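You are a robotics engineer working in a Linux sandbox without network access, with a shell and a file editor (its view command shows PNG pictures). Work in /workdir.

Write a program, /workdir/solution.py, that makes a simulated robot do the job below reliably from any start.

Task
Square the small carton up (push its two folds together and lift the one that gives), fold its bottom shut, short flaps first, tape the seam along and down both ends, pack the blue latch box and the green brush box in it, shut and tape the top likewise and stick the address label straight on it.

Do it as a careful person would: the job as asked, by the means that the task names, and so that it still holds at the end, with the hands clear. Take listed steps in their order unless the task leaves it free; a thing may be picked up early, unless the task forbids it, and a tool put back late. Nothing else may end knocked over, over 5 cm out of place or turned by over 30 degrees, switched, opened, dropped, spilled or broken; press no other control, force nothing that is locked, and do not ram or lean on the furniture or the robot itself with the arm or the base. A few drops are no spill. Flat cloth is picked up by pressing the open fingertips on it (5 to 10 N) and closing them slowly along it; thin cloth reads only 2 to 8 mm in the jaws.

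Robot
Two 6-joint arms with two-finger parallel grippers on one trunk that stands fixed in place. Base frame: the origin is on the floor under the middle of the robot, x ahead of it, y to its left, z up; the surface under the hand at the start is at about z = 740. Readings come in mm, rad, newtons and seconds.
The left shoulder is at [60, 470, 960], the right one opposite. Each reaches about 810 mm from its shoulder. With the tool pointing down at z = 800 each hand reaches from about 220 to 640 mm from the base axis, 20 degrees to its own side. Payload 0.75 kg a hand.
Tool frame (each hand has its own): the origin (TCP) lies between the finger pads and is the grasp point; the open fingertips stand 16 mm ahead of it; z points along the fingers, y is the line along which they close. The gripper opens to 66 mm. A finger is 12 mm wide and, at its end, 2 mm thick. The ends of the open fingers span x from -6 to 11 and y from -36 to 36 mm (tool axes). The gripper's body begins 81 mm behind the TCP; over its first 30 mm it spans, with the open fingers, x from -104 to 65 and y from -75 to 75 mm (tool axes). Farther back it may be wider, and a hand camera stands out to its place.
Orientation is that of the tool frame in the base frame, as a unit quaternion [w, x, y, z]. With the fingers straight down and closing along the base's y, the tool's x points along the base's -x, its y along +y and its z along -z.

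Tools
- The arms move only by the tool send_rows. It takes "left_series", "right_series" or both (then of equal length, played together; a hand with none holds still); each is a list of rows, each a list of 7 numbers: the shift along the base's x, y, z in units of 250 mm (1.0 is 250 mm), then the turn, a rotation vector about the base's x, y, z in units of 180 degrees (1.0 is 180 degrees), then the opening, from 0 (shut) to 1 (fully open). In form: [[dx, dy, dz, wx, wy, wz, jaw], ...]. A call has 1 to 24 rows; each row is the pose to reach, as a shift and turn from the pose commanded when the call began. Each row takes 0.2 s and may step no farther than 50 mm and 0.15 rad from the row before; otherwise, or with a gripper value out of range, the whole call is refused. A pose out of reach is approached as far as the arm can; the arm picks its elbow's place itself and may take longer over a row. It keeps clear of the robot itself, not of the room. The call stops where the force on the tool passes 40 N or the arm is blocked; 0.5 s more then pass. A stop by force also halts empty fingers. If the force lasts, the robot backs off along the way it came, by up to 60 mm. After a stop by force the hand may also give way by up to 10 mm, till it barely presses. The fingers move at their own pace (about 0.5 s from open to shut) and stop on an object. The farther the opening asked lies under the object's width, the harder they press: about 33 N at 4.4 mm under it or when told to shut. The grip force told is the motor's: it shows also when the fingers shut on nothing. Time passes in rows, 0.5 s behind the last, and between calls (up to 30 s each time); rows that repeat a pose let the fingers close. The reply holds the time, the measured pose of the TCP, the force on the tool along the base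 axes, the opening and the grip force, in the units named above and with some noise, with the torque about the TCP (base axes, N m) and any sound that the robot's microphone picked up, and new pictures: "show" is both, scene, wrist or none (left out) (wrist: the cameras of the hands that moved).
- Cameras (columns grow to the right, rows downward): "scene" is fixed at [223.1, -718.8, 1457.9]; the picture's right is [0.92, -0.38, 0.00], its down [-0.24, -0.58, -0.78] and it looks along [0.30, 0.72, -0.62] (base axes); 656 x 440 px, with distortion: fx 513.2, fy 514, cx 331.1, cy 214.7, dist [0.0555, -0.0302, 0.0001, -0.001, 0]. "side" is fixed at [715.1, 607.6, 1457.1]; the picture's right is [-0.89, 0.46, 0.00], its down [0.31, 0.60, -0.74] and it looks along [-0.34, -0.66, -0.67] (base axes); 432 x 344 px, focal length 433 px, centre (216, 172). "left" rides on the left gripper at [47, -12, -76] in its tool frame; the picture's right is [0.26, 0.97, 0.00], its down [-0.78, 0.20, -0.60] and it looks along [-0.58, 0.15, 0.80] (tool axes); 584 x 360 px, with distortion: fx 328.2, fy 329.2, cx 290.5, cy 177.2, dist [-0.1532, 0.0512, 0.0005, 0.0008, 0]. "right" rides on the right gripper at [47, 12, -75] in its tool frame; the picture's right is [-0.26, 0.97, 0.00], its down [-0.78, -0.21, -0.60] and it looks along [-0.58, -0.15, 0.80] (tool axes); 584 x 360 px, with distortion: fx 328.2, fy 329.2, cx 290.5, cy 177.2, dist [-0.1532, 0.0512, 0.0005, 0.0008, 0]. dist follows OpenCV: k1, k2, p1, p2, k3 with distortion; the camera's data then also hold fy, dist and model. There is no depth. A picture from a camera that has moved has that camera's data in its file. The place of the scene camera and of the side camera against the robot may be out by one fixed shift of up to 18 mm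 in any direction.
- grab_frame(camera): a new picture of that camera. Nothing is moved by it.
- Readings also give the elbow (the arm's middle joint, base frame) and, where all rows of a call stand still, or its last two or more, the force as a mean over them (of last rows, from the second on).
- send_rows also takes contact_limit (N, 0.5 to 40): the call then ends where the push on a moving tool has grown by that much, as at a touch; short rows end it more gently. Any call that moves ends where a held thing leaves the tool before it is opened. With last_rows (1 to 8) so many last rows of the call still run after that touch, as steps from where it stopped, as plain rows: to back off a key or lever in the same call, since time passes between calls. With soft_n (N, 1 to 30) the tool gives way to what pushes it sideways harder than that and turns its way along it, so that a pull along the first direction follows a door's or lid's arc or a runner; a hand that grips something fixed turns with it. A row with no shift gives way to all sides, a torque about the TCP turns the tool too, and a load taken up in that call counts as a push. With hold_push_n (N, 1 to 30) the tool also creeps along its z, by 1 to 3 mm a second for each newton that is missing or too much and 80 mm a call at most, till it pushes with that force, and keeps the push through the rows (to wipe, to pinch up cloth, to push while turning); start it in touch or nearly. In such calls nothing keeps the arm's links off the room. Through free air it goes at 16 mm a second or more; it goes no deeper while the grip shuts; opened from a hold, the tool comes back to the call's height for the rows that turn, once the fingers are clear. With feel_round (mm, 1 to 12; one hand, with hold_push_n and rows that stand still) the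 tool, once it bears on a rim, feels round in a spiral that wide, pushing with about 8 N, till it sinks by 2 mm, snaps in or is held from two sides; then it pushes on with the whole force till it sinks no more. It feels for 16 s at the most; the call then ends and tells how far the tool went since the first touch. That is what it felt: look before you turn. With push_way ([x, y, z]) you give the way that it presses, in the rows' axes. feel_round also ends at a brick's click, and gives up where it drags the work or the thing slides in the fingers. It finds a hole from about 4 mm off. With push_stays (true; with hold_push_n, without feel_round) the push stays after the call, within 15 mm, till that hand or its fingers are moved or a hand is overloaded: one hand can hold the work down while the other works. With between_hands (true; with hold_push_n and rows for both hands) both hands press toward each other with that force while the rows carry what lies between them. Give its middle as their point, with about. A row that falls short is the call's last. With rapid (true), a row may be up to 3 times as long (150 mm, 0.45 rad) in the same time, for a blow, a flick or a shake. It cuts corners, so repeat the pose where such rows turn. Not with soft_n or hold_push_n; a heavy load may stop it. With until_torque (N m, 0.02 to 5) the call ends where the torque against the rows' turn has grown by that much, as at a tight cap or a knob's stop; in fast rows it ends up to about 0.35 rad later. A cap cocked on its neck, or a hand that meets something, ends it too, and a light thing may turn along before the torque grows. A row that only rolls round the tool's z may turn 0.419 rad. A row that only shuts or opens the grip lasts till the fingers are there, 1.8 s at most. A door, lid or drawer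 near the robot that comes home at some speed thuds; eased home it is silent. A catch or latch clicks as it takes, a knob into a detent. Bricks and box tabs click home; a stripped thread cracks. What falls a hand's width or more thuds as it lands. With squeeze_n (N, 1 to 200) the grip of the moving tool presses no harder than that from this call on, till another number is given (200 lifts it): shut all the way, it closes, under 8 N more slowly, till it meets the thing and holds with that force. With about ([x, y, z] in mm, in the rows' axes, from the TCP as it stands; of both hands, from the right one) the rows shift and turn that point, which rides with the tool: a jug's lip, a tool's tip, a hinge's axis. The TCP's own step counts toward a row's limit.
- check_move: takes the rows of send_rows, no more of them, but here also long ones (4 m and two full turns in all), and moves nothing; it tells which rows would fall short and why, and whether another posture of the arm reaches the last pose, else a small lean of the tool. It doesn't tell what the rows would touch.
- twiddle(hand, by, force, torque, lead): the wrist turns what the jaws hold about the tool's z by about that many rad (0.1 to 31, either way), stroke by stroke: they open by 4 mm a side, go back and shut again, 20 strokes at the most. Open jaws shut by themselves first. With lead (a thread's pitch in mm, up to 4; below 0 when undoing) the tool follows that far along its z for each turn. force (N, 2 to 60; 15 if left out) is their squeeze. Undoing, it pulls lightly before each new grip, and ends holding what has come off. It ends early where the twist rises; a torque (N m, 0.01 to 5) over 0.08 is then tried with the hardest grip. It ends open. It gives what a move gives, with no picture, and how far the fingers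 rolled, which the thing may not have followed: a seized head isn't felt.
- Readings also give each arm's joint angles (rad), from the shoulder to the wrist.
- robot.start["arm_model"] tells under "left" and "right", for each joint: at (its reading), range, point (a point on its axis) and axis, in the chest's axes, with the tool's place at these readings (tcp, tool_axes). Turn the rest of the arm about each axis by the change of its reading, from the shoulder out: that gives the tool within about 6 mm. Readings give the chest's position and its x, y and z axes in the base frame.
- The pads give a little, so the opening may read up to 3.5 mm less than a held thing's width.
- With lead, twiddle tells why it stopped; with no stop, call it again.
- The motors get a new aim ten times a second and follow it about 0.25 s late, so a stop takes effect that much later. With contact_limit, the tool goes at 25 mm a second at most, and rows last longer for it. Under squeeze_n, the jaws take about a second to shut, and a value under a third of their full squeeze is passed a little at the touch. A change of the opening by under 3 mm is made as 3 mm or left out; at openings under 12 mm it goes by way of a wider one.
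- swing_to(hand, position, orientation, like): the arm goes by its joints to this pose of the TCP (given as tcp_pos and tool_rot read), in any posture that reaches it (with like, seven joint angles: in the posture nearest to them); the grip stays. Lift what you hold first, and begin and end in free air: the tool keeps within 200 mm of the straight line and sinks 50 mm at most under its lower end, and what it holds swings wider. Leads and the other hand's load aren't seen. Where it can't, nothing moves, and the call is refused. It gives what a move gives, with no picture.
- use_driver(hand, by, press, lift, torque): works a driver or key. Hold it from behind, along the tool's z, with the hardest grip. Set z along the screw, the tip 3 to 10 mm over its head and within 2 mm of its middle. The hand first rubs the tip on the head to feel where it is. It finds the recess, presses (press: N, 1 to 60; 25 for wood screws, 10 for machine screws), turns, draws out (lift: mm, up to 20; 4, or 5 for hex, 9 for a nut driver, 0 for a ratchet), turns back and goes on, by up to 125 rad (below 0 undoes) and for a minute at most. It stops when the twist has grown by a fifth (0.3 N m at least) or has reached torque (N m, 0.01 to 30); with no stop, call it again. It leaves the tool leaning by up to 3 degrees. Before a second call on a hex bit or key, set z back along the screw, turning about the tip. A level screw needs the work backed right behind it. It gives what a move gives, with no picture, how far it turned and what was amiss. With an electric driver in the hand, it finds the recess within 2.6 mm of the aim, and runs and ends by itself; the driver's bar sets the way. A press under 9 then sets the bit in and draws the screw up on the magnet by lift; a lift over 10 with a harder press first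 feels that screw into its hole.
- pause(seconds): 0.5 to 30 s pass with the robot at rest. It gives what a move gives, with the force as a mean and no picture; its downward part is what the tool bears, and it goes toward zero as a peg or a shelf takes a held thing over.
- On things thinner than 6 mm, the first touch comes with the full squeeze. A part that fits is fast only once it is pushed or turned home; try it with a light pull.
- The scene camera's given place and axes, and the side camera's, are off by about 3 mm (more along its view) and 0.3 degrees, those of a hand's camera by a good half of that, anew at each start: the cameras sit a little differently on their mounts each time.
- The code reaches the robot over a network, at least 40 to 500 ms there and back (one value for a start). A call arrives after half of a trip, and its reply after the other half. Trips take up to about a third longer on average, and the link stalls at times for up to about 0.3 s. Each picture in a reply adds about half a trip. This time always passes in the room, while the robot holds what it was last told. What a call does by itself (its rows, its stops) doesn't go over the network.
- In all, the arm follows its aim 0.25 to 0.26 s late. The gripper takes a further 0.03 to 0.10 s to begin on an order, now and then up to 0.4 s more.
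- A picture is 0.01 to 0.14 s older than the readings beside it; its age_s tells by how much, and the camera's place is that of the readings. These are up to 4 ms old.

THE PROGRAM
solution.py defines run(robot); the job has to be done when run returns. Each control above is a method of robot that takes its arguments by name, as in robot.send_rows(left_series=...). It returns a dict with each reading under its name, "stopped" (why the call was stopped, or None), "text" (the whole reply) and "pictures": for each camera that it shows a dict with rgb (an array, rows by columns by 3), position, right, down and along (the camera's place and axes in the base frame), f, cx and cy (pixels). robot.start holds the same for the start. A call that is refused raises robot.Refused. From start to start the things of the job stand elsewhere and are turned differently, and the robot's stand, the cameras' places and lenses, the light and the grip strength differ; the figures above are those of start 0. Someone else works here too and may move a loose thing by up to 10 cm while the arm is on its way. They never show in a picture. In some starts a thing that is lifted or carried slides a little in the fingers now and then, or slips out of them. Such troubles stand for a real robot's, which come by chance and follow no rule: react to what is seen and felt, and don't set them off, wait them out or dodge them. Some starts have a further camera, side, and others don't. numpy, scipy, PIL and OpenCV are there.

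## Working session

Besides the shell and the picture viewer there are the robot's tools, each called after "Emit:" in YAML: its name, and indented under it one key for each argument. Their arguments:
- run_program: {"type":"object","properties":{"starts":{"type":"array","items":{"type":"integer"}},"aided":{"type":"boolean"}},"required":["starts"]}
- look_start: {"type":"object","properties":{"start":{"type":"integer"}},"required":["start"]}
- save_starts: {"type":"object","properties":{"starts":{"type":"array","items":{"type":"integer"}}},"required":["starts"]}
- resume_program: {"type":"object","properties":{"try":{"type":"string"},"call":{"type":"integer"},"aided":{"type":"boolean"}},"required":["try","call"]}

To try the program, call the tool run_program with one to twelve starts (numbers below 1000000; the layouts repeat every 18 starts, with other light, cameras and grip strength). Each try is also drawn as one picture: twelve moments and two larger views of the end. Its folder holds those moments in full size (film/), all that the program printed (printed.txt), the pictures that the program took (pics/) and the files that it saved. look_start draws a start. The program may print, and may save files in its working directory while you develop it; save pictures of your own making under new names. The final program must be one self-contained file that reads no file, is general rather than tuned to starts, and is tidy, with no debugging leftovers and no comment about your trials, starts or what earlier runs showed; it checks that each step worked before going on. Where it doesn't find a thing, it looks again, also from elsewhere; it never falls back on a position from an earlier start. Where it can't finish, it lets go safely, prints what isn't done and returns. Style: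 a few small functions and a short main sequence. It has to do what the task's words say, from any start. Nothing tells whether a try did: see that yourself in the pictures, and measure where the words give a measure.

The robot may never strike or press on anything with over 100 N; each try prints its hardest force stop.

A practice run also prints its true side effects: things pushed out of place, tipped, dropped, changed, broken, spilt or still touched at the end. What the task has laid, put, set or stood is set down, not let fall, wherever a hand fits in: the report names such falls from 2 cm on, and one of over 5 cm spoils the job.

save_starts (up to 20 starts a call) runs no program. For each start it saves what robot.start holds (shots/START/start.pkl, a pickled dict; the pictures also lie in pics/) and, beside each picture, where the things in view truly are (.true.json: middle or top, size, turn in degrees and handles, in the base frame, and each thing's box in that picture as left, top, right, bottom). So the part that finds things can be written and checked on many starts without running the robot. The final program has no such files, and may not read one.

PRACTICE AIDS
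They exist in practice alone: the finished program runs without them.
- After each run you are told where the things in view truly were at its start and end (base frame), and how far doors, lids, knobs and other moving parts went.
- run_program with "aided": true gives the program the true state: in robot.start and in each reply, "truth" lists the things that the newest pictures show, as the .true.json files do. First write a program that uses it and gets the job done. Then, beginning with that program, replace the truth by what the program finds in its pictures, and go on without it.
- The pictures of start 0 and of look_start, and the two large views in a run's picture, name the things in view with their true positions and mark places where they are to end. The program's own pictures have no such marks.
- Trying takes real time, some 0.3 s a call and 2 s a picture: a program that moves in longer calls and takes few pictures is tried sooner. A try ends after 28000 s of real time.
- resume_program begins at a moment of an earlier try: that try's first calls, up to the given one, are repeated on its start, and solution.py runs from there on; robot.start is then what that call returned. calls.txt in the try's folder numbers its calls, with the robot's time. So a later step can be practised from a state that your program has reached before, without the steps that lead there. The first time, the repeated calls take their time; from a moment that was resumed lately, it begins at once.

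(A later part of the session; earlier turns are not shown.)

```bash
cd /workdir && sed -n 420,480p src/e_job.py; cat src/b_sight.py
```

```text
    b.move({hand: peel_pose(label, pitch, 0, 7)}, 3, {hand: 0.15})
    b.grip(hand, 0)
    b.take_up(hand, LABEL.name)
    b.move({hand: peel_pose(label, pitch, 10, 40)}, 5)
    b.move({hand: peel_pose(label, pitch, 20, 130)}, 8)
    return hand


def stick_label(b):
    """Lays the label lengthwise on a top flap, free end first, and dabs it down with the other hand."""
    def dab(along):
        b.move({other: dab_pose(carton, hand, along, 10)}, 15, push={other: 0 * Z})
        b.move({other: dab_pose(carton, hand, along)}, 4, push={other: -6 * Z})

    carton, hand = b.found[CARTON], peel_label(b)
    other = OTHER[hand]
    b.travel({hand: lay_pose(carton, hand, 40, 120)})
    b.move({hand: lay_pose(carton, hand, 25, 65)}, 12)
    b.trim(hand)
    b.move({hand: [lay_pose(carton, hand, *p) for p in ((25, 50), (32, 35), (37, 20), (39, 7))]}, 5)
    b.travel({other: dab_pose(carton, hand, -35, 70)}, {other: 0})
    for along in (-40, -15):
        dab(along)
        b.shift({other: 10 * Z}, push={other: 0 * Z})
    dab(0)
    b.move({hand: lay_pose(carton, hand, 39, 9)}, 5)
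    b.release(hand, 0.15)
    b.move({hand: [lay_pose(carton, hand, 50, 9), lay_pose(carton, hand, 75, 12)]}, 4)
    b.move({hand: lay_pose(carton, hand, 150, 60)}, 20)
    b.home(hand)
    for along in (25, 48):
        b.shift({other: 10 * Z}, push={other: 0 * Z})
        dab(along)
    b.shift({other: 60 * Z}, 15, push={other: 0 * Z})
    b.home(other)


# ---------------------------------------------------------------- the job

def let_go(b):
    """Sets down what the hands hold and takes them clear."""
    for hand, arm in b.arm.items():
        b.release(hand, min(1, (arm.gap + 12) / SPAN))
    b.shift({h: 80 * Z for h in HANDS}, push={h: 0 * Z for h in HANDS})
    b.home(*HANDS)


JOB = (('find the things', survey),
       ('make room', make_room),
       ('square the carton up', square_up),
       ('stand it on its head', stand_up),
       ('open the bottom out', lambda b: splay(b, b.work)),
       ('fold the bottom shut', shut),
       ('tape the bottom', tape),
       ('turn the carton over', turn_over),
       ('open the top out', lambda b: splay(b, b.packing)),
       ('pack the green box', lambda b: pack(b, GREEN)),
       ('pack the blue box', lambda b: pack(b, BLUE)),
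       ('fold the top shut', shut),
       ('tape the top', tape),
       ('stick the label on', stick_label))
# ---------------------------------------------------------------- the things' shapes

LONG, WIDE, FLAP, BOARD = 220., 150., 76., 3.5
HINGE = (50.7, 46.7)                     # of the long and of the short flaps, from the carton's middle
ON_FLAPS, ON_BOTTOM = TABLE + 126.3, TABLE + 52.3    # height of the middle of a standing carton
CUBE = grid((0, 1), (0, 1), (0, 1))
EDGES = np.array([(a, a | bit) for a in range(8) for bit in (1, 2, 4) if not a & bit])


def slab(corner, *sides):
    return corner + CUBE @ np.array(sides)


def cuboid(x, y, z):
    return slab(vec(x[0], y[0], z[0]), (x[1] - x[0]) * X, (y[1] - y[0]) * Y, (z[1] - z[0]) * Z)


def panels(corner_angle, bends, under):
    """Walls and flaps round the carton's middle, long and short in turn; the upper flaps have bends of their own."""
    side = WIDE * flat(corner_angle)
    corners = [-LONG / 2 * X - side / 2, LONG / 2 * X - side / 2, LONG / 2 * X + side / 2, -LONG / 2 * X + side / 2]
    for i, (a, b) in enumerate(zip(corners, corners[1:] + corners[:1])):
        along, half = unit(b - a), HINGE[i % 2]
        out = np.cross(along, Z)
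        yield slab(a - half * Z, b - a, 2 * half * Z, BOARD * out)
        for up, bend in ((Z, bends[i]), (-Z, under)):
            c, s, _ = flat(bend)
            yield slab(a + 3 * along + half * up, b - a - 6 * along, FLAP * (c * up - s * out), BOARD * (c * out + s * up))


def lying(corner_angle):
    """The carton on its front wall, round the middle of that wall; its length points to the fold that rises."""
    solids = np.array(list(panels(corner_angle, (0, 0, 0, 0), 0))) + WIDE / 2 * flat(corner_angle)
    return solids[..., [0, 2, 1]] + (TABLE + BOARD) * Z


def standing(level):
    def shape(corner_angle=90, *bends):
        return np.array(list(panels(corner_angle, bends or (0, 0, 0, 0), 0 if level == ON_FLAPS else 90))) + level * Z
    return shape


def plain(length, width, low, high):
    return lambda: cuboid((-length / 2, length / 2), (-width / 2, width / 2), (low, high))[None]


def tape_gun():
    """Handle and roll, round the roller; the length points from the handle to the roller."""
    roll = [cuboid((-53, 53), (-10.5, 10.5), (745, 793)) @ rot(Z, a) + vec(-104, 59, 0) for a in np.arange(8) * 22.5]
    return np.array(roll + [cuboid((-295, -172), (23, 43), (754, 784))])


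def leaflet():
    return slab(vec(-210, -96, TABLE), 420 * X, vec(0, 135, 265), Y)[None]


def placed(solids, x, y, heading):
    return solids @ rz(math.radians(heading)).T + vec(x, y, 0)


def made(kind, place, angles=()):
    """A thing of a kind at an x, y and heading; the angles are the further numbers of its shape."""
    return Thing((*place[:2], kind.level), place[2], np.ptp(kind.shape(*angles), axis=(0, 1)) / 2, kind, angles)


def solids_of(thing):
    return placed(thing.kind.shape(*thing.angles), *thing.place)


def bounds(thing):
    solids = thing.kind.shape(*thing.angles)
    return Thing(placed(solids.min(axis=(0, 1)) + thing.half, *thing.place), thing.heading, thing.half)


CARTON = 'carton'
Kind = collections.namedtuple('Kind', 'name colours shape level distance')
BLUE = Kind('blue box', 'blue/table tan', plain(95, 50, TABLE, TABLE + 40), TABLE + 20, 240)
GREEN = Kind('green box', 'green/table tan', plain(85, 45, TABLE, TABLE + 32), TABLE + 16, 240)
LABEL = Kind('label', 'white/table grey tan', plain(114, 76, 814.6, 815), 815, 240)
GUN = Kind('tape gun', 'yellow orange/table', tape_gun, TABLE + 29, 340)
LEAFLET = Kind('leaflet', 'white/table grey', leaflet, TABLE, 450)
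LYING = Kind(CARTON, 'tan/table', lying, TABLE + BOARD, 430)
INVERTED = Kind(CARTON, 'tan orange/table grey', standing(ON_FLAPS), ON_FLAPS, 400)
UPRIGHT = Kind(CARTON, 'tan orange/table grey', standing(ON_BOTTOM), ON_BOTTOM, 400)


# ---------------------------------------------------------------- pictures

COLOURS = {'table': (-0.27, 0.13), 'grey': (-0.08, -0.03), 'tan': (0.11, -0.25), 'blue': (-0.62, 0.48),
           'green': (-0.65, -0.33), 'yellow': (0.16, -0.95), 'orange': (0.33, -0.7)}    # log(R/G), log(B/G)
SIZE, FOCAL = (680, 420), 328.
FINGER = np.vstack([grid((-6, 11), (0, 2), [TIP]), grid((-36, 30), (0, 30), [-72])])


class View:
    """A picture of a hand's camera, undistorted and sorted by colour."""

    def __init__(self, arm, picture):
        R = axes_of(picture) @ arm.lens[1].T
        self.arm, self.askew = arm, np.zeros(6)
        self.q = inverse(arm.hand, (picture['position'] - R @ arm.lens[0], R), arm.q)
        self.aim()
        own = np.array([[picture['f'], 0, picture['cx']], [0, picture['fy'], picture['cy']], [0, 0, 1]])
        new = np.array([[FOCAL, 0, SIZE[0] / 2], [0, FOCAL, SIZE[1] / 2], [0, 0, 1]])
        maps = cv2.initUndistortRectifyMap(own, vec(*picture['dist']), None, new, SIZE, cv2.CV_32FC1)
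        smooth = cv2.GaussianBlur(np.float32(picture['rgb']) + 8, (0, 0), 0.8)
        rgb = cv2.remap(smooth, *maps, cv2.INTER_LINEAR, borderValue=(np.nan,) * 3)
        p, R = forward(arm.hand, self.q + arm.offset)
        fingers = self.draw([p + (FINGER + arm.gap / 2 * Y) * (1, side, 1) @ R.T for side in (1, -1)])
        self.free = np.isfinite(rgb[..., 0]) & (cv2.dilate(fingers, np.ones((11, 11))) == 0)
        self.rgb = np.nan_to_num(rgb, nan=8)
        tint = np.log(self.rgb[..., ::2] / self.rgb[..., 1:2])
        table = self.free & (np.linalg.norm(tint - COLOURS['table'], axis=2) < 0.15) & (self.rgb[..., 1] > 55)
        self.bright = self.rgb[..., 1] / np.percentile(self.rgb[table if table.sum() > 5000 else self.free][:, 1], 70)
        if table.sum() > 5000:
            tint -= np.median(tint[table], axis=0) - COLOURS['table']
        kind = np.argmin([np.linalg.norm(tint - c, axis=2) for c in COLOURS.values()], axis=0)
        self.shows = {name: self.free & (kind == i) for i, name in enumerate(COLOURS)}
        self.shows['white'] = self.shows['grey'] & (self.bright > 0.85)
        self.shows['grey'] &= ~self.shows['white'] & (self.rgb[..., 1] > 24)
        for name in ('blue', 'green'):
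            self.fill(name)

    def fill(self, colour):
        """Gives the stickers and print on a box the colour of the box."""
        mask = np.zeros(SIZE[::-1], np.uint8)
        for contour in cv2.findContours(np.uint8(self.shows[colour]), cv2.RETR_EXTERNAL, cv2.CHAIN_APPROX_SIMPLE)[0]:
            if cv2.contourArea(contour) > 100:
                cv2.fillConvexPoly(mask, cv2.convexHull(contour), 1)
        for name in ('table', 'grey', 'white', 'tan'):
            self.shows[name] &= mask == 0
        self.shows[colour] |= self.free & (mask > 0)

    def aim(self):
        """Works out where the camera truly was."""
        p, R = forward(self.arm.hand, self.q + self.arm.offset)
        askew = self.arm.askew + self.askew
        self.place, self.axes = p + R @ (self.arm.lens[0] + askew[:3]), R @ self.arm.lens[1] @ turn(askew[3:])

    def project(self, points):
        local = (points - self.place) @ self.axes
        return FOCAL * local[..., :2] / np.maximum(local[..., 2:], 10) + np.divide(SIZE, 2)

    def draw(self, solids):
        mask = np.zeros(SIZE[::-1], np.uint8)
        for corners in self.project(np.array(solids)):
            cv2.fillConvexPoly(mask, cv2.convexHull(np.int32(np.round(corners * 8))), 1, shift=3)
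        return mask

    def evidence(self, colours):
        """For colours given as 'own/background': 1 where the picture shows the former, -1 for the latter, else 0."""
        own, background = (sum(self.shows[c] for c in part.split()) for part in colours.split('/'))
        return np.float32(own - background)

    def edges(self, solids, evidence, reach):
        """Points of the solids' outline (as corners and weights), its normals and where the picture shows it."""
        corners = solids.reshape(-1, 3)
        ends = (8 * np.arange(len(solids))[:, None, None] + EDGES).reshape(-1, 2)
        counts = (np.linalg.norm(corners[ends[:, 0]] - corners[ends[:, 1]], axis=1) / 7).astype(int)
        share = np.concatenate([(np.arange(n) + 0.5) / n for n in counts if n])[:, None]
        ends = np.repeat(ends, counts, axis=0)
        a, b = corners[ends[:, 0]], corners[ends[:, 1]]
        pixels = self.project(a + share * (b - a))
        normals = (self.project(a + (share + 0.01) * (b - a)) - pixels)[:, ::-1] * (1, -1)
        normals /= np.linalg.norm(normals, axis=1, keepdims=True) + 1e-9
        mask = self.draw(solids)
        normals *= (sample(mask, pixels - 1.8 * normals) - sample(mask, pixels + 1.8 * normals))[:, None]
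        on = np.flatnonzero(normals.any(axis=1))
        run = np.arange(-reach - 5, reach + 5.1, 0.5)
        total = np.cumsum(sample(evidence, pixels[on, None] + run[:, None] * normals[on, None], 1), axis=1)
        step = (2 * total[:, 10:-10] - total[:, :-20] - total[:, 20:]) / 10
        best = (step - 0.2 * np.abs(run[10:-10]) / reach).argmax(axis=1) if len(on) else on
        found = step[np.arange(len(on)), best] > 1.4
        on, out = on[found], run[10 + best[found], None] + 0.25
        return ends[on], share[on], normals[on], pixels[on] + out * normals[on]

    def misfit(self, solids, edges):
        ends, share, normals, seen = edges
        a, b = solids.reshape(-1, 3)[ends.T]
        return ((self.project(a + share * (b - a)) - seen) * normals).sum(axis=1)


def sample(image, pixels, order=0):
    return map_coordinates(image, [pixels[..., 1], pixels[..., 0]], order=order, output=np.float32)


def fit(views, colours, shape, guess, spread, reaches=(25, 12, 6)):
    """The numbers, near the guess, with which shape lies on the edges in the pictures."""
    evidence, x = [view.evidence(colours) for view in views], np.zeros(len(guess))
    for reach in reaches:
        solids = shape(guess + x * spread)
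        edges = [view.edges(solids, e, reach) for view, e in zip(views, evidence)]

        def residuals(x):
            solids = shape(guess + x * spread)
            r = np.concatenate([view.misfit(solids, e) for view, e in zip(views, edges)]) / (reach / 4)
            return np.r_[np.sign(r) * np.sqrt(np.log1p(r * r)) * 0.7, x]

        x = least_squares(residuals, x, max_nfev=8).x
    shape(guess + x * spread)
    return guess + x * spread


def hunt(views, colours, solids, xs, ys, headings):
    """The place on a grid at which the solids' points fall on their colours and those round them do not."""
    middles = solids.mean(axis=1, keepdims=True)
    inner = (0.55 * solids[:, None] + 0.35 * solids[:, :, None] + 0.1 * middles[:, None]).reshape(-1, 3)
    inner = inner[np.random.default_rng(0).permutation(len(inner))[:120]]
    low, high = solids.min(axis=(0, 1)), solids.max(axis=(0, 1))
    rim = np.array([low + (high - low) * (a, b, 1) + (2 * a - 1, 2 * b - 1, 0) * vec(20, 20, 0)
                    for a, b in grid(*[np.linspace(0, 1, 5)] * 2) if a in (0, 1) or b in (0, 1)])
    places, scores = grid(xs, ys, [0])[:, None], np.zeros((len(headings), len(xs) * len(ys)))
    for view in views:
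        evidence = view.evidence(colours)
        for score, heading in zip(scores, headings):
            inside, outside = (sample(evidence, view.project(places + placed(p, 0, 0, heading))) for p in (inner, rim))
            score += inside.mean(axis=1) - np.maximum(outside, 0).mean(axis=1)
    h, i = np.unravel_index(scores.argmax(), scores.shape)
    return vec(*places[i, 0, :2], headings[h])


def agreement(views, colours, solids):
    """How well the pictures show the solids (1 at best), and how many mm of their outline they confirm."""
    inside, confirmed = [], 0
    for view in views:
        evidence = view.evidence(colours)
        inside.append(evidence[view.draw(solids) > 0])
        confirmed += 7 * (np.abs(view.misfit(solids, view.edges(solids, evidence, 4))) < 2.5).sum()
    inside = np.concatenate(inside)
    return inside.sum() / (np.abs(inside).sum() + 200), confirmed


def table_edges(views):
    """Where the table begins in front of the robot, and where it ends on the left."""
    def edge(run, points):
        votes = 0
        for view in views:
            lit = view.shows['table'] & (view.bright > 0.3) | view.shows['tan']
            votes = votes + sample(2. * lit - view.free, view.project(points)).reshape(len(run), -1).sum(axis=1)
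        return run[np.cumsum(votes - 0.01).argmax()]

    xs, ys = np.arange(400, 150, -4), np.arange(100, 600, 4)
    front = edge(xs, grid(xs, range(-300, 200, 10), [TABLE]))
    return front, edge(ys, grid(ys, range(front + 20, 640, 10), [TABLE])[:, [1, 0, 2]])
```

```bash
cd /workdir && cat src/c_look.py src/d_plan.py
```

```text
# ---------------------------------------------------------------- finding things

def look_poses(b, hand, target, distance, leans, sides):
    """Free poses from which a hand's camera has the target above and between the fingers."""
    lens, axes = b.arm[hand].lens
    sight = frame(axes @ vec(0, -0.15, 1), axes[:, 1])
    for lean, side, roll in grid(leans, sides, range(0, 360, 30)):
        ray = tilt(bearing(target - SHOULDER[hand]) + side, lean, roll)
        pose = tip(target - distance * ray[:, 2], ray @ sight.T, lens)
        if b.room(hand, pose) > 25 and inverse(hand, pose)[2] < 2.45:
            yield pose


def snap(b, hand):
    return View(b.arm[hand], b.robot.grab_frame(camera=hand)['pictures'][hand])


def look(b, hands, target, distance, lean=0, side=0):
    """Pictures of a place; a hand that cannot look as steeply as asked looks more aslant."""
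    goals = {}
    for hand, more in itertools.product(hands, (0, 15, 30, 45)):
        if hand not in goals:
            poses = list(look_poses(b, hand, target, distance + more, [lean + more], [side, side - 30, side + 30]))
            if poses:
                goals[hand] = min(poses, key=lambda p: np.abs(inverse(hand, p) - b.arm[hand].aim) @ (3, 3, 3, 1, 1, 0.7))
    if goals:
        b.travel(goals, {h: 1 for h in goals})
    return [snap(b, h) for h in goals]


def note(b, thing):
    """Enters a thing as found, and among the obstacles."""
    b.found[thing.kind.name] = thing
    if thing.kind is LEAFLET:
        b.things.update({f'leaflet {i}': thing.block((0, 22 * i, 44 + 88 * i), (210, 97 - 22 * i, 44)) for i in range(3)})
    elif thing.kind is LABEL:
        b.things.update(label=bounds(thing), feeder=thing.block((26, 0, -38), (60, 61, 38)))
    else:
        b.things[thing.kind.name] = bounds(thing)
    return thing


def match(views, guess):
    """The thing as the pictures show it near a guess, and whether they bear it out."""
    kind, n = guess.kind, len(guess.angles)
    x = fit(views, kind.colours, lambda x: placed(kind.shape(*x[3:]), *x[:3]),
            np.r_[guess.place, guess.angles], vec(15, 15, 8, 8, 15, 15, 15, 15)[:3 + n])
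    thing = made(kind, x[:3], x[3:])
    inside, outline = agreement(views, kind.colours, solids_of(thing))
    return thing, inside > (0.85 if kind.name == CARTON else 0.65) and outline > (500 if kind.name == CARTON else 130)


def recognise(views, guess):
    """As match, but if the thing is not where it was thought to be, it is sought round that place."""
    thing, seen = match(views, guess)
    if not seen:
        near, turns = np.arange(-150, 151, 10), np.arange(-42, 43, 7) * (2 if guess.kind in (BLUE, GREEN) else 1)
        place = hunt(views, guess.kind.colours, guess.kind.shape(*guess.angles), *map(np.add, guess.place, (near, near, turns)))
        thing, seen = match(views, guess.to(place))
    return thing, seen


def locate(b, hands, guess):
    """Looks for a thing near a guess, from elsewhere too if need be."""
    target = vec(*bounds(note(b, guess)).centre[:2], guess.centre[2])
    for farther, lean, side in ((0, 0, 0), (80, 15, 40), (140, 15, -40)):
        views = look(b, hands, target, guess.kind.distance + farther, lean + 30 * (len(hands) - 1), side)
        thing, seen = recognise(views, guess) if views else (guess, False)
        if seen:
            return note(b, thing)
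    raise Failed(f'the {guess.kind.name} is not to be seen as it should be')


def approach(b, hand, thing, hover, jaw=1):
    """Brings a hand to its pose over a thing and makes sure that the thing still lies there; if not, it follows."""
    for _ in range(4):
        b.travel({hand: hover(thing)}, {hand: jaw})
        b.trim(hand)
        views = [snap(b, hand)]
        shown, seen = match(views, thing)
        if seen and np.abs(shown.place - thing.place).max() < 6:
            return note(b, shown)
        if not seen and agreement(views, thing.kind.colours, solids_of(thing))[0] > 0.9:
            return thing
        shown, seen = recognise(views, thing)
        b.shift({hand: 60 * Z})
        thing = locate(b, [hand], shown if seen else thing)
    raise Failed(f'the {thing.kind.name} does not stay where it is seen')


def calibration_views(b, hand, carton):
    """Pictures of the flat carton from postures as unlike as can be."""
    spots = ((75, 0, 400), (75 - 150 * SIDE[hand], 90, 260), (75 - 150 * SIDE[hand], -90, 280))
    poses = [p for a, c, far in spots for p in look_poses(b, hand, carton.at(a, c), far, (0, 20, 35), (-60, 0, 60))]
    if len(poses) < 20:
        poses += look_poses(b, hand, carton.at(*spots[1][:2]), 420, (40, 50), (-60, 0, 60))
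    check(poses, 'the carton lies too far off')
    joints = np.array([inverse(hand, p) for p in poses]) * (2, 2, 2, 1, 1.5, 0.7)
    picks, views = [np.linalg.norm(joints - joints.mean(axis=0), axis=1).argmin()], []
    while len(picks) < 7:
        picks.append(np.linalg.norm(joints[:, None] - joints[picks], axis=2).min(axis=1).argmax())
    while picks:
        picks.sort(key=lambda i: -np.abs(inverse(hand, poses[i]) - b.arm[hand].aim).max())
        b.travel({hand: poses[picks.pop()]})
        views.append(snap(b, hand))
    b.home(hand)
    return views


def calibrate(b, views, guess):
    """Finds the flat carton together with how far each joint's reading and each camera's mount are off."""
    solids, arms = lying(2), list(b.arm.values())

    def shape(x):
        for arm, (offset, askew) in zip(arms, x[3:].reshape(2, 2, 6)):
            arm.aim, arm.offset, arm.askew = arm.aim + offset - arm.offset, offset, askew
        for view in views:
            view.aim()
        return placed(solids, *x[:3])

    errors = np.r_[np.radians([1, 0.6, 0.6, 2.5, 2.5, 2.5]), [1.2] * 3, np.radians([0.17] * 3)]
    x = fit(views, LYING.colours, shape, np.r_[guess, np.zeros(24)], np.r_[40, 40, 10, errors, errors], (50, 30, 15, 8, 5))
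    shown = [agreement([view], LYING.colours, shape(x)) for view in views]
    good = [view.arm.hand for view, (inside, outline) in zip(views, shown) if inside > 0.95 and outline > 250]
    check(min(map(good.count, HANDS)) >= 5 and len(good) >= 0.85 * sum(outline > 250 for _, outline in shown),
          'the flat carton is not to be seen clearly')
    return made(LYING, x, [2])


def sweep(b):
    """Pictures of the whole table, each time from a little elsewhere."""
    views, lean = [], 10 * (b.tries % 3)
    for hand, spots in (('right', ((480, -560), (420, -220))), ('left', ((450, 200), (300, 230), (380, -20)))):
        for spot in spots:
            views += look(b, [hand], vec(*spot, TABLE), 450, lean)
        b.home(hand)
    return views


def survey(b):
    """Calibrates the arms on the flat carton and finds everything on the table."""
    b.things.update(near=Thing((450, 0, 778), 0, (250, 900, 38)), far=Thing((900, 0, 870), 0, (270, 900, 140)))
    b.home(*HANDS)
    views = sweep(b)
    place = hunt(views, LYING.colours, lying(2), np.arange(220, 640, 15), np.arange(-380, 130, 15), np.arange(-139, -40, 7))
    for hand in HANDS:
        views += calibration_views(b, hand, made(LYING, place, [2]))
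    note(b, calibrate(b, views, place))
    b.front, b.edge = table_edges(views)
    for kind, *ranges in ((BLUE, (200, 720), (-250, 480), (0, 180)), (GREEN, (200, 720), (-250, 480), (0, 180)),
                          (LABEL, (350, 740), (-180, 400), (-60, 61)), (GUN, (420, 880), (-880, -340), (-40, 61)),
                          (LEAFLET, (640, 960), (-520, 100), (-120, -59))):
        thing, seen = match(views, made(kind, hunt(views, kind.colours, kind.shape(), *(np.arange(*r, 12) for r in ranges))))
        note(b, thing if seen or kind is LEAFLET else locate(b, ['right' if kind is GUN else 'left'], thing))
    del b.things['near'], b.things['far']
# ---------------------------------------------------------------- the hands' poses at the work
# A standing carton points its length to the left hand's end; the left hand also has the side that lies across.

FOLD_FINGER, TOP_FINGER = vec(2.5, -33, TIP), vec(2.5, 33, TIP)
TOP = HINGE[0] + BOARD                                   # the shut flaps' face, from the carton's middle
GRIP = vec(-193, 31, -11), rot(Y, -52) @ frame(-Z, -Y)   # the hand on the hanging tape gun, in the gun's axes
GUN_MASS, GUN_WEIGHT, GUN_FLEX = vec(-115, 48, 0), 4.5, math.radians(4.2) / 1000
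SPLAY = 69                                               # how far the long flaps are bent outward
SEATS = {GREEN: 35, BLUE: -24}                           # along the carton, clear of the short flaps' swing


def stop_pose(carton, out=0., up=0.):
    """The left fingertips on the table, against the flat carton's left fold."""
    return tip(carton.at(-LONG / 2 - 2 - out, 0, up - BOARD), tilt(carton.heading, 40, -90))


def fold_pose(carton, angle, out=0., up=0.):
    """A right finger against the fold that rises."""
    c, s, _ = flat(angle)
    return tip(carton.at(LONG / 2 + WIDE * c + out, 0, WIDE * s + up), tilt(carton.heading + 180, 15, 90), FOLD_FINGER)


def bend_pose(carton, angle, up=0.):
    """The same finger against that fold, and the other one on the wall that has become the top."""
    c, s, _ = flat(angle)
    return tip(carton.at(LONG / 2 + (WIDE - 8) * c - 61, 0, WIDE * s + BOARD + up), tilt(carton.heading + 180, 10, 90), TOP_FINGER)


def pinch_pose(carton, out=0., up=0.):
    """The right hand, level, on the upper bottom flap of the lying carton."""
    c, s, _ = flat(carton.angles[0])
    return carton.at(WIDE * c, 58 + out, WIDE * s + BOARD / 2 + up), frame(-carton.across, -Z)


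def hang_pose(carton, up=0.):
    """The same grip on the standing carton."""
    return carton.at(0, -(WIDE + BOARD) / 2, 58 + up), frame(-Z, carton.across)


def carry_pose(carton, up=0.):
    return tip(carton.at(0, -(WIDE + BOARD) / 2, HINGE[0] + 30 + up), frame(-Z, -carton.across))


def splay_pose(carton, hand, bend, up=0.):
    """Pinching a long flap that is bent outward."""
    s = SIDE[hand]
    pose = tip(carton.at(35 * s, s * (WIDE + BOARD) / 2, HINGE[0] + 44 + up), leaning(s * carton.along, 22, carton.across))
    return swung(pose, carton.at(0, s * WIDE / 2, HINGE[0]), rot(s * carton.along, bend))


def hold_pose(carton, up=0., skew=0.):
    """The left hand on its short flap, whose wall may stand askew."""
    pose = tip(carton.at(LONG / 2 + 3, 0, HINGE[1] + 42 + up), leaning(carton.along, 5 + up / 5, -carton.along))
    return swung(pose, carton.at(LONG / 2), rot(Z, skew))


def crease_pose(carton, hand, inside, up, gap=SPAN):
    """Astride an end wall, the inner fingertip so far inside it and over the short flap's hinge."""
    out = SIDE[hand] * carton.along
    return tip(carton.at(SIDE[hand] * (LONG / 2 - inside), 0, HINGE[1] + up), leaning(out, 8, -out), vec(2.5, gap / 2, TIP))


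def push_pose(carton, hand, bend, radius=55.):
    """Shut fingertips on the outside of a long flap."""
    s = SIDE[hand]
    point = carton.at(0, s * WIDE / 2, HINGE[0]) + rot(-s * carton.along, bend) @ (radius * Z + 5 * s * carton.across)
    return tip(point, tilt(carton.heading + 45 + 90 * s, 45, 180))


def roof_pose(carton, up=0.):
    """The left hand astride the seam, holding both long flaps down."""
    return tip(carton.at(10, 0, TOP + up), tilt(carton.heading + 180, 40, 180))


def side_pose(carton, up=0., out=0.):
    """The left hand holding the carton down beside the seam."""
    return tip(carton.at(10, 60 + out, TOP + up), tilt(carton.heading + 120, 42))


def rest_pose(gun, up=0., ahead=0.):
    """The right hand on the handle of the lying tape gun."""
    return gun.at(ahead - 190, -31, up - 2), leaning(-gun.along, 10, gun.across)


def tape_pose(carton, along, up, pitch, force=np.zeros(3)):
    """The gun's roller in line with the seam, its handle at a pitch; the grip gives under the force and the weight."""
    axes = np.column_stack([-carton.along, Z, -carton.across]) @ rz(-math.radians(pitch))
    torque = np.cross(-axes @ GRIP[0], force) + np.cross(axes @ (GUN_MASS - GRIP[0]), GUN_WEIGHT * Z)
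    return carton.at(along, 0, TOP + up) + axes @ GRIP[0], turn(GUN_FLEX * (torque @ axes[:, 2]) * axes[:, 2]) @ axes @ GRIP[1]


def clamp_pose(carton, hand, level, roll, lean, out=0., yaw=0.):
    """Open jaws astride one of two opposite upright edges, rolled about the diagonal between them."""
    s, bisector = SIDE[hand], unit(carton.along + carton.across)
    corner = carton.at(LONG / 2 + BOARD, WIDE / 2 + BOARD) - carton.centre
    middle = vec(*carton.centre[:2], level)
    pose = tip(middle + s * (corner + (out - 33) * bisector), leaning(s * bisector, 90 - lean, s * np.cross(Z, bisector)))
    return swung(pose, middle, rot(Z, yaw) @ rot(corner, -roll))


def box_pose(box, lean=12., up=0.):
    """The left hand on a box, its body leaned along the box."""
    return tip(box.at(0, 0, box.half[2] - 20 + up), leaning(box.along, lean, box.across))


def seat(carton, kind, aside=0.):
    """A box in its place in the carton, or beside that place."""
    return Thing(carton.at(SEATS[kind] + aside, -13, kind.level + 6 - carton.centre[2]), carton.heading - 90, made(kind, (0, 0, 0)).half, kind)


def label_pose(point, heading, pitch):
    """Pinching the label's end, with a finger above it and one below."""
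    return tip(point, leaning(-flat(heading), 90 - pitch, Z))


def peel_pose(label, pitch, along, up):
    return label_pose(label.at(along + 17 - label.half[0], 0, up), label.heading, pitch)


def lay_pose(carton, hand, along, up):
    s = SIDE[hand]
    return label_pose(carton.at(s * along, 35 * s, TOP + up), carton.heading + 90 + 90 * s, 22)


def dab_pose(carton, hand, along, up=0.):
    """The other hand's fingertips on the label that a hand lays."""
    s = SIDE[hand]
    return tip(carton.at(s * along, 35 * s, TOP + up), tilt(carton.heading + (-60 if s > 0 else 150), 30))


# ---------------------------------------------------------------- where to work

def best(options, margins, enough):
    """The first option with margins of at least enough, or else the one whose least margin is largest."""
    choice, top = None, -np.inf
    for option in options:
        least = enough
        for margin in margins(option):
            least = min(least, margin)
            if least <= top:
                break
        else:
            choice, top = option, least
            if top >= enough:
                break
    return choice, top


def around(thing, offsets):
    """A thing at places round its own, the nearest first."""
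    return (thing.to(thing.place + d) for d in sorted(offsets, key=lambda d: np.linalg.norm(d * (1, 1, 2))))


def bent(carton, *angles):
    return made(carton.kind, carton.place, angles)


def squaring_poses(carton):
    squared = Thing(carton.centre, carton.heading, angles=[90])
    yield from (('left', stop_pose(carton, out, up), 0) for out, up in ((0, 0), (15, 0), (20, 90)))
    yield from (('right', fold_pose(carton, angle, 12), SPAN) for angle in (2, 45, 90))
    yield 'right', bend_pose(carton, 140), SPAN
    yield from (('right', pinch_pose(squared, *p), SPAN) for p in ((0, 0), (100, 22)))


def splaying_poses(carton):
    return ((hand, splay_pose(carton, hand, *p), 0) for hand in HANDS for p in ((0, 52), (SPLAY, 0)))


def closing_poses(carton):
    for hand in HANDS:
        yield from ((hand, crease_pose(carton, hand, *p), SPAN) for p in ((-22, 95), (46, 0), (36, -38)))
        yield from ((hand, push_pose(carton, hand, *p), 0) for p in ((-68, 95), (0, 55), (100, 50)))
    yield from (('left', pose, SPAN) for pose in (roof_pose(carton), roof_pose(carton, 85), side_pose(carton), hold_pose(carton, 60)))
    yield from (('right', tape_pose(carton, *p), 22) for p in ((-150, -55, 110), (-95, 16, 98), (128, 0, 33), (160, -50, 58)))


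def turning_poses(carton):
    for hand in HANDS:
        yield from ((hand, clamp_pose(carton, hand, *p), SPAN)
                    for p in ((844, 0, 30, 45), (955, 0, 10), (955, 90, 0), (955, 180, -10), (816, 180, -35, 50, -10)))


def packing_poses(carton):
    for kind in SEATS:
        yield from (('left', box_pose(seat(carton, kind), up=up), SPAN) for up in (0, 175))
    yield from splaying_poses(carton)


def labelling_poses(carton, hand):
    yield from ((hand, lay_pose(carton, hand, *p), 10) for p in ((25, 65), (39, 7), (150, 60)))
    yield from ((OTHER[hand], dab_pose(carton, hand, along), 0) for along in (-40, 48))


def working_poses(carton, hand):
    return itertools.chain(closing_poses(carton), closing_poses(upright(carton)), turning_poses(carton),
                           splaying_poses(carton), labelling_poses(upright(carton), hand))


def upright(carton):
    return Thing((*carton.centre[:2], ON_BOTTOM), carton.heading, carton.half, UPRIGHT, carton.angles)


def footprint(carton):
    """Points round where a standing carton is worked on and turned."""
    return np.array([vec(*carton.centre[:2], z) + 140 * flat(a) for a in range(0, 360, 10) for z in (760, 810)])


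def swept(carton):
    """Points of a lying carton, flat and bent over."""
    places = grid(range(-215, 261, 25), range(-127, 128, 23))
    return np.array([carton.at(a, c, max(0, -0.85 * (a + LONG / 2))) for a, c in places])


LOOSE = (CARTON, BLUE.name, GREEN.name)


def plan_work(b):
    """Where the carton is best shut and taped, and where packed."""
    def margins(carton, poses, inset):
        yield carton.centre[0] - b.front - inset
        yield b.clearance(footprint(carton), LOOSE)
        yield from (b.room(hand, pose, gap, LOOSE + (GUN.name,)) for hand, pose, gap in poses)

    hand, _ = plan_label(b, b.found[LABEL.name])
    offsets = grid(range(-90, 91, 10), range(-120, 121, 10), range(-14, 15, 7))
    work, _ = best(around(made(INVERTED, (370, -65, 137), [90]), offsets), lambda c: margins(c, working_poses(c, hand), 80), 10)
    packing, _ = best(around(upright(work), offsets[offsets[:, 2] == 0]), lambda c: margins(c, packing_poses(c), 70), 20)
    return work, packing


def squaring_margins(b, carton):
    yield carton.at(75)[0] - b.front - 60
    yield b.clearance(swept(carton), LOOSE) - 5
    yield from (b.room(hand, pose, gap, LOOSE) for hand, pose, gap in squaring_poses(carton))


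def plan_squaring(b, carton):
    """The nearest place at which both hands can square the carton up, and the least margin there."""
    offsets = grid(range(-240, 141, 12), range(-120, 241, 12), [0])
    return best(around(carton, offsets), lambda place: squaring_margins(b, place), 15)


def plan_grip(b, box):
    """The box headed to the end toward which the hand leans, and how far it leans."""
    options = [(box.to(box.place + (0, 0, flip)), lean) for lean in (12, 0, -12, 24, -24, 36, -36, 45) for flip in (0, 180)]
    return best(options, lambda o: (b.room('left', box_pose(*o, up), SPAN, [box.kind.name]) for up in (0, 60)), 12)[0]


def parking_margins(b, spot, lean, traffic):
    corners, own = spot.points(5), [CARTON, spot.kind.name]
    yield min(corners[:, 0].min() - b.front, b.edge - corners[:, 1].max()) + 12
    yield b.clearance(corners, own)
    yield spot.distance(traffic)
    yield from (b.room('left', box_pose(spot, *p), SPAN, own) for p in ((12, 0), (12, 120), (lean, 0)))


def plan_parking(b, box, lean, traffic):
    """The nearest place for a box that is out of the way and from which it can be packed."""
    spots = grid(range(b.front + 25, 640, 15), range(-40, b.edge - 20, 15), range(0, 360, 30)) - box.place
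    spots[:, 2] = nearest(spots[:, 2], 0, 360)
    return best(around(box, spots), lambda spot: parking_margins(b, spot, lean, traffic), 25)[0]


def plan_label(b, label):
    """The hand that takes the label, and its pitch."""
    options = [(hand, pitch) for hand in HANDS for pitch in (55, 62, 48)]
    return best(options, lambda o: (b.room(o[0], peel_pose(label, o[1], *p), 46, [LABEL.name, 'feeder']) for p in ((0, 0), (20, 130))), 8)[0]
```

```bash
cd /workdir && cat dev/mk.py; cat dev/lg.sh; cat dev/all.sh; ls; ls dev tmp | head -150
```

```text
# usage: mk.py LAST TRIES [run:start:mark ...]      builds the practice program;   mk.py final   builds the real one
import sys, glob, base64, pickle, os, py_compile, zlib
parts = sorted(glob.glob('/workdir/src/[a-e]_*.py'))
if sys.argv[1] == 'final': out = '\n\n'.join(open(f).read() for f in parts + ['/workdir/src/f_run.py'])
else:
    out = '\n\n'.join(open(f).read() for f in parts + ['/workdir/dev/tools.py'] + ([os.environ['X']] if os.environ.get('X') else [])); sts = []
    for a in sys.argv[3:]:
        r, s, m = a.split(':'); d = '/workdir/runs/%03d_start%s' % (int(r), s); sts.append(pickle.load(open(d + '/mark_%s.pkl' % m, 'rb'))); print('resume', d.split('/')[-1], 'call', sts[-1]['n'])
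    out += 'LAST, TRIES = %s, %s\nRESUME = %r\n' % (sys.argv[1], sys.argv[2], base64.b64encode(zlib.compress(pickle.dumps(sts))).decode() if sts else None)
open('/workdir/solution.py', 'w').write(out); py_compile.compile('/workdir/solution.py', doraise=True)
# lg.sh run start from_mark to_mark [regex]
awk -v a="$3" -v b="$4" 'BEGIN{on=(a==0)} /^== mark/{on=($3>=a && $3<b)} on' /workdir/runs/$(printf %03d $1)_start$2/log.txt | grep -v " t \(look\|calibration_views\|sweep\|survey\|let_go\)" | grep -E "${5:-.}" | sed 's/ t\[[^]]*\]//; s/ b\[0 [0?] [0?] [0?]\]//; s/ z-1$//; s/ z\[-\?0\.[01][0-9]\?, \(1.0\|0.99\), -\?0.0\]//; s/, / /g; s/'"'"'//g' | cut -c1-${W:-170}
cd /workdir; timeout 560 python3 dev/fake.py $1 > tmp/d1.txt 2>&1 & timeout 560 python3 dev/fake.py $2 > tmp/d2.txt 2>&1; wait; cat tmp/d1.txt tmp/d2.txt
__pycache__
dev
pics
runs
shots
solution.py
src
start0
tmp
dev:
all.sh
build.py
calib_test.py
calls.py
chroma.py
collect.py
core.py
crop.py
devtools.py
dry.py
e1.py
e10.py
e11.py
e12.py
e13.py
e14.py
e15.py
e16.py
e17.py
e18.py
e19.py
e2.py
e20.py
e21.py
e22.py
e23.py
e24.py
e25.py
e3.py
e4.py
e5.py
e6.py
e7.py
e8.py
e9.py
ed.py
fake.py
geo.py
gun.py
gunlog.py
jointdata.py
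kin.py
last.sh
layouts.py
lg.sh
lib0.py
mk.py
mont.py
off.py
scene.py
series.py
t_cal.py
t_dump.py
t_find.py
t_lim.py
t_plan.py
t_study.py
t_study2.py
tools.py
tops.py
vis.py

tmp:
a.png
b.png
c.png
calls.pkl
d.png
d1.txt
d2.txt
edges0.pkl
edges1.pkl
edges10.pkl
edges13.pkl
edges14.pkl
edges17.pkl
edges2.pkl
edges3.pkl
edges4.pkl
edges5.pkl
edges7.pkl
edges9.pkl
fitj.py
fitj2.py
fitj3.py
fitk.py
jd.pkl
layouts.png
leaf.py
log.txt
mark_1.pkl
mark_10.pkl
mark_11.pkl
mark_12.pkl
mark_13.pkl
mark_14.pkl
mark_2.pkl
mark_3.pkl
mark_4.pkl
mark_5.pkl
mark_6.pkl
mark_7.pkl
mark_8.pkl
mark_9.pkl
mark_creased.pkl
mark_cut.pkl
mark_down.pkl
mark_end.pkl
mark_far.pkl
mark_gunback.pkl
mark_in.pkl
mark_long1.pkl
mark_longs.pkl
mark_looked.pkl
mark_near.pkl
mark_ontop.pkl
mark_over.pkl
mark_p45.pkl
mark_packed.pkl
mark_pinch.pkl
mark_pinched.pkl
mark_pre.pkl
mark_pressed.pkl
mark_ready.pkl
mark_rolled.pkl
mark_roof.pkl
mark_shorts.pkl
mark_splayed.pkl
mark_stood.pkl
mark_upright.pkl
o1
o2
p.py
plotj.py
t.py
t1.py
x.py
```

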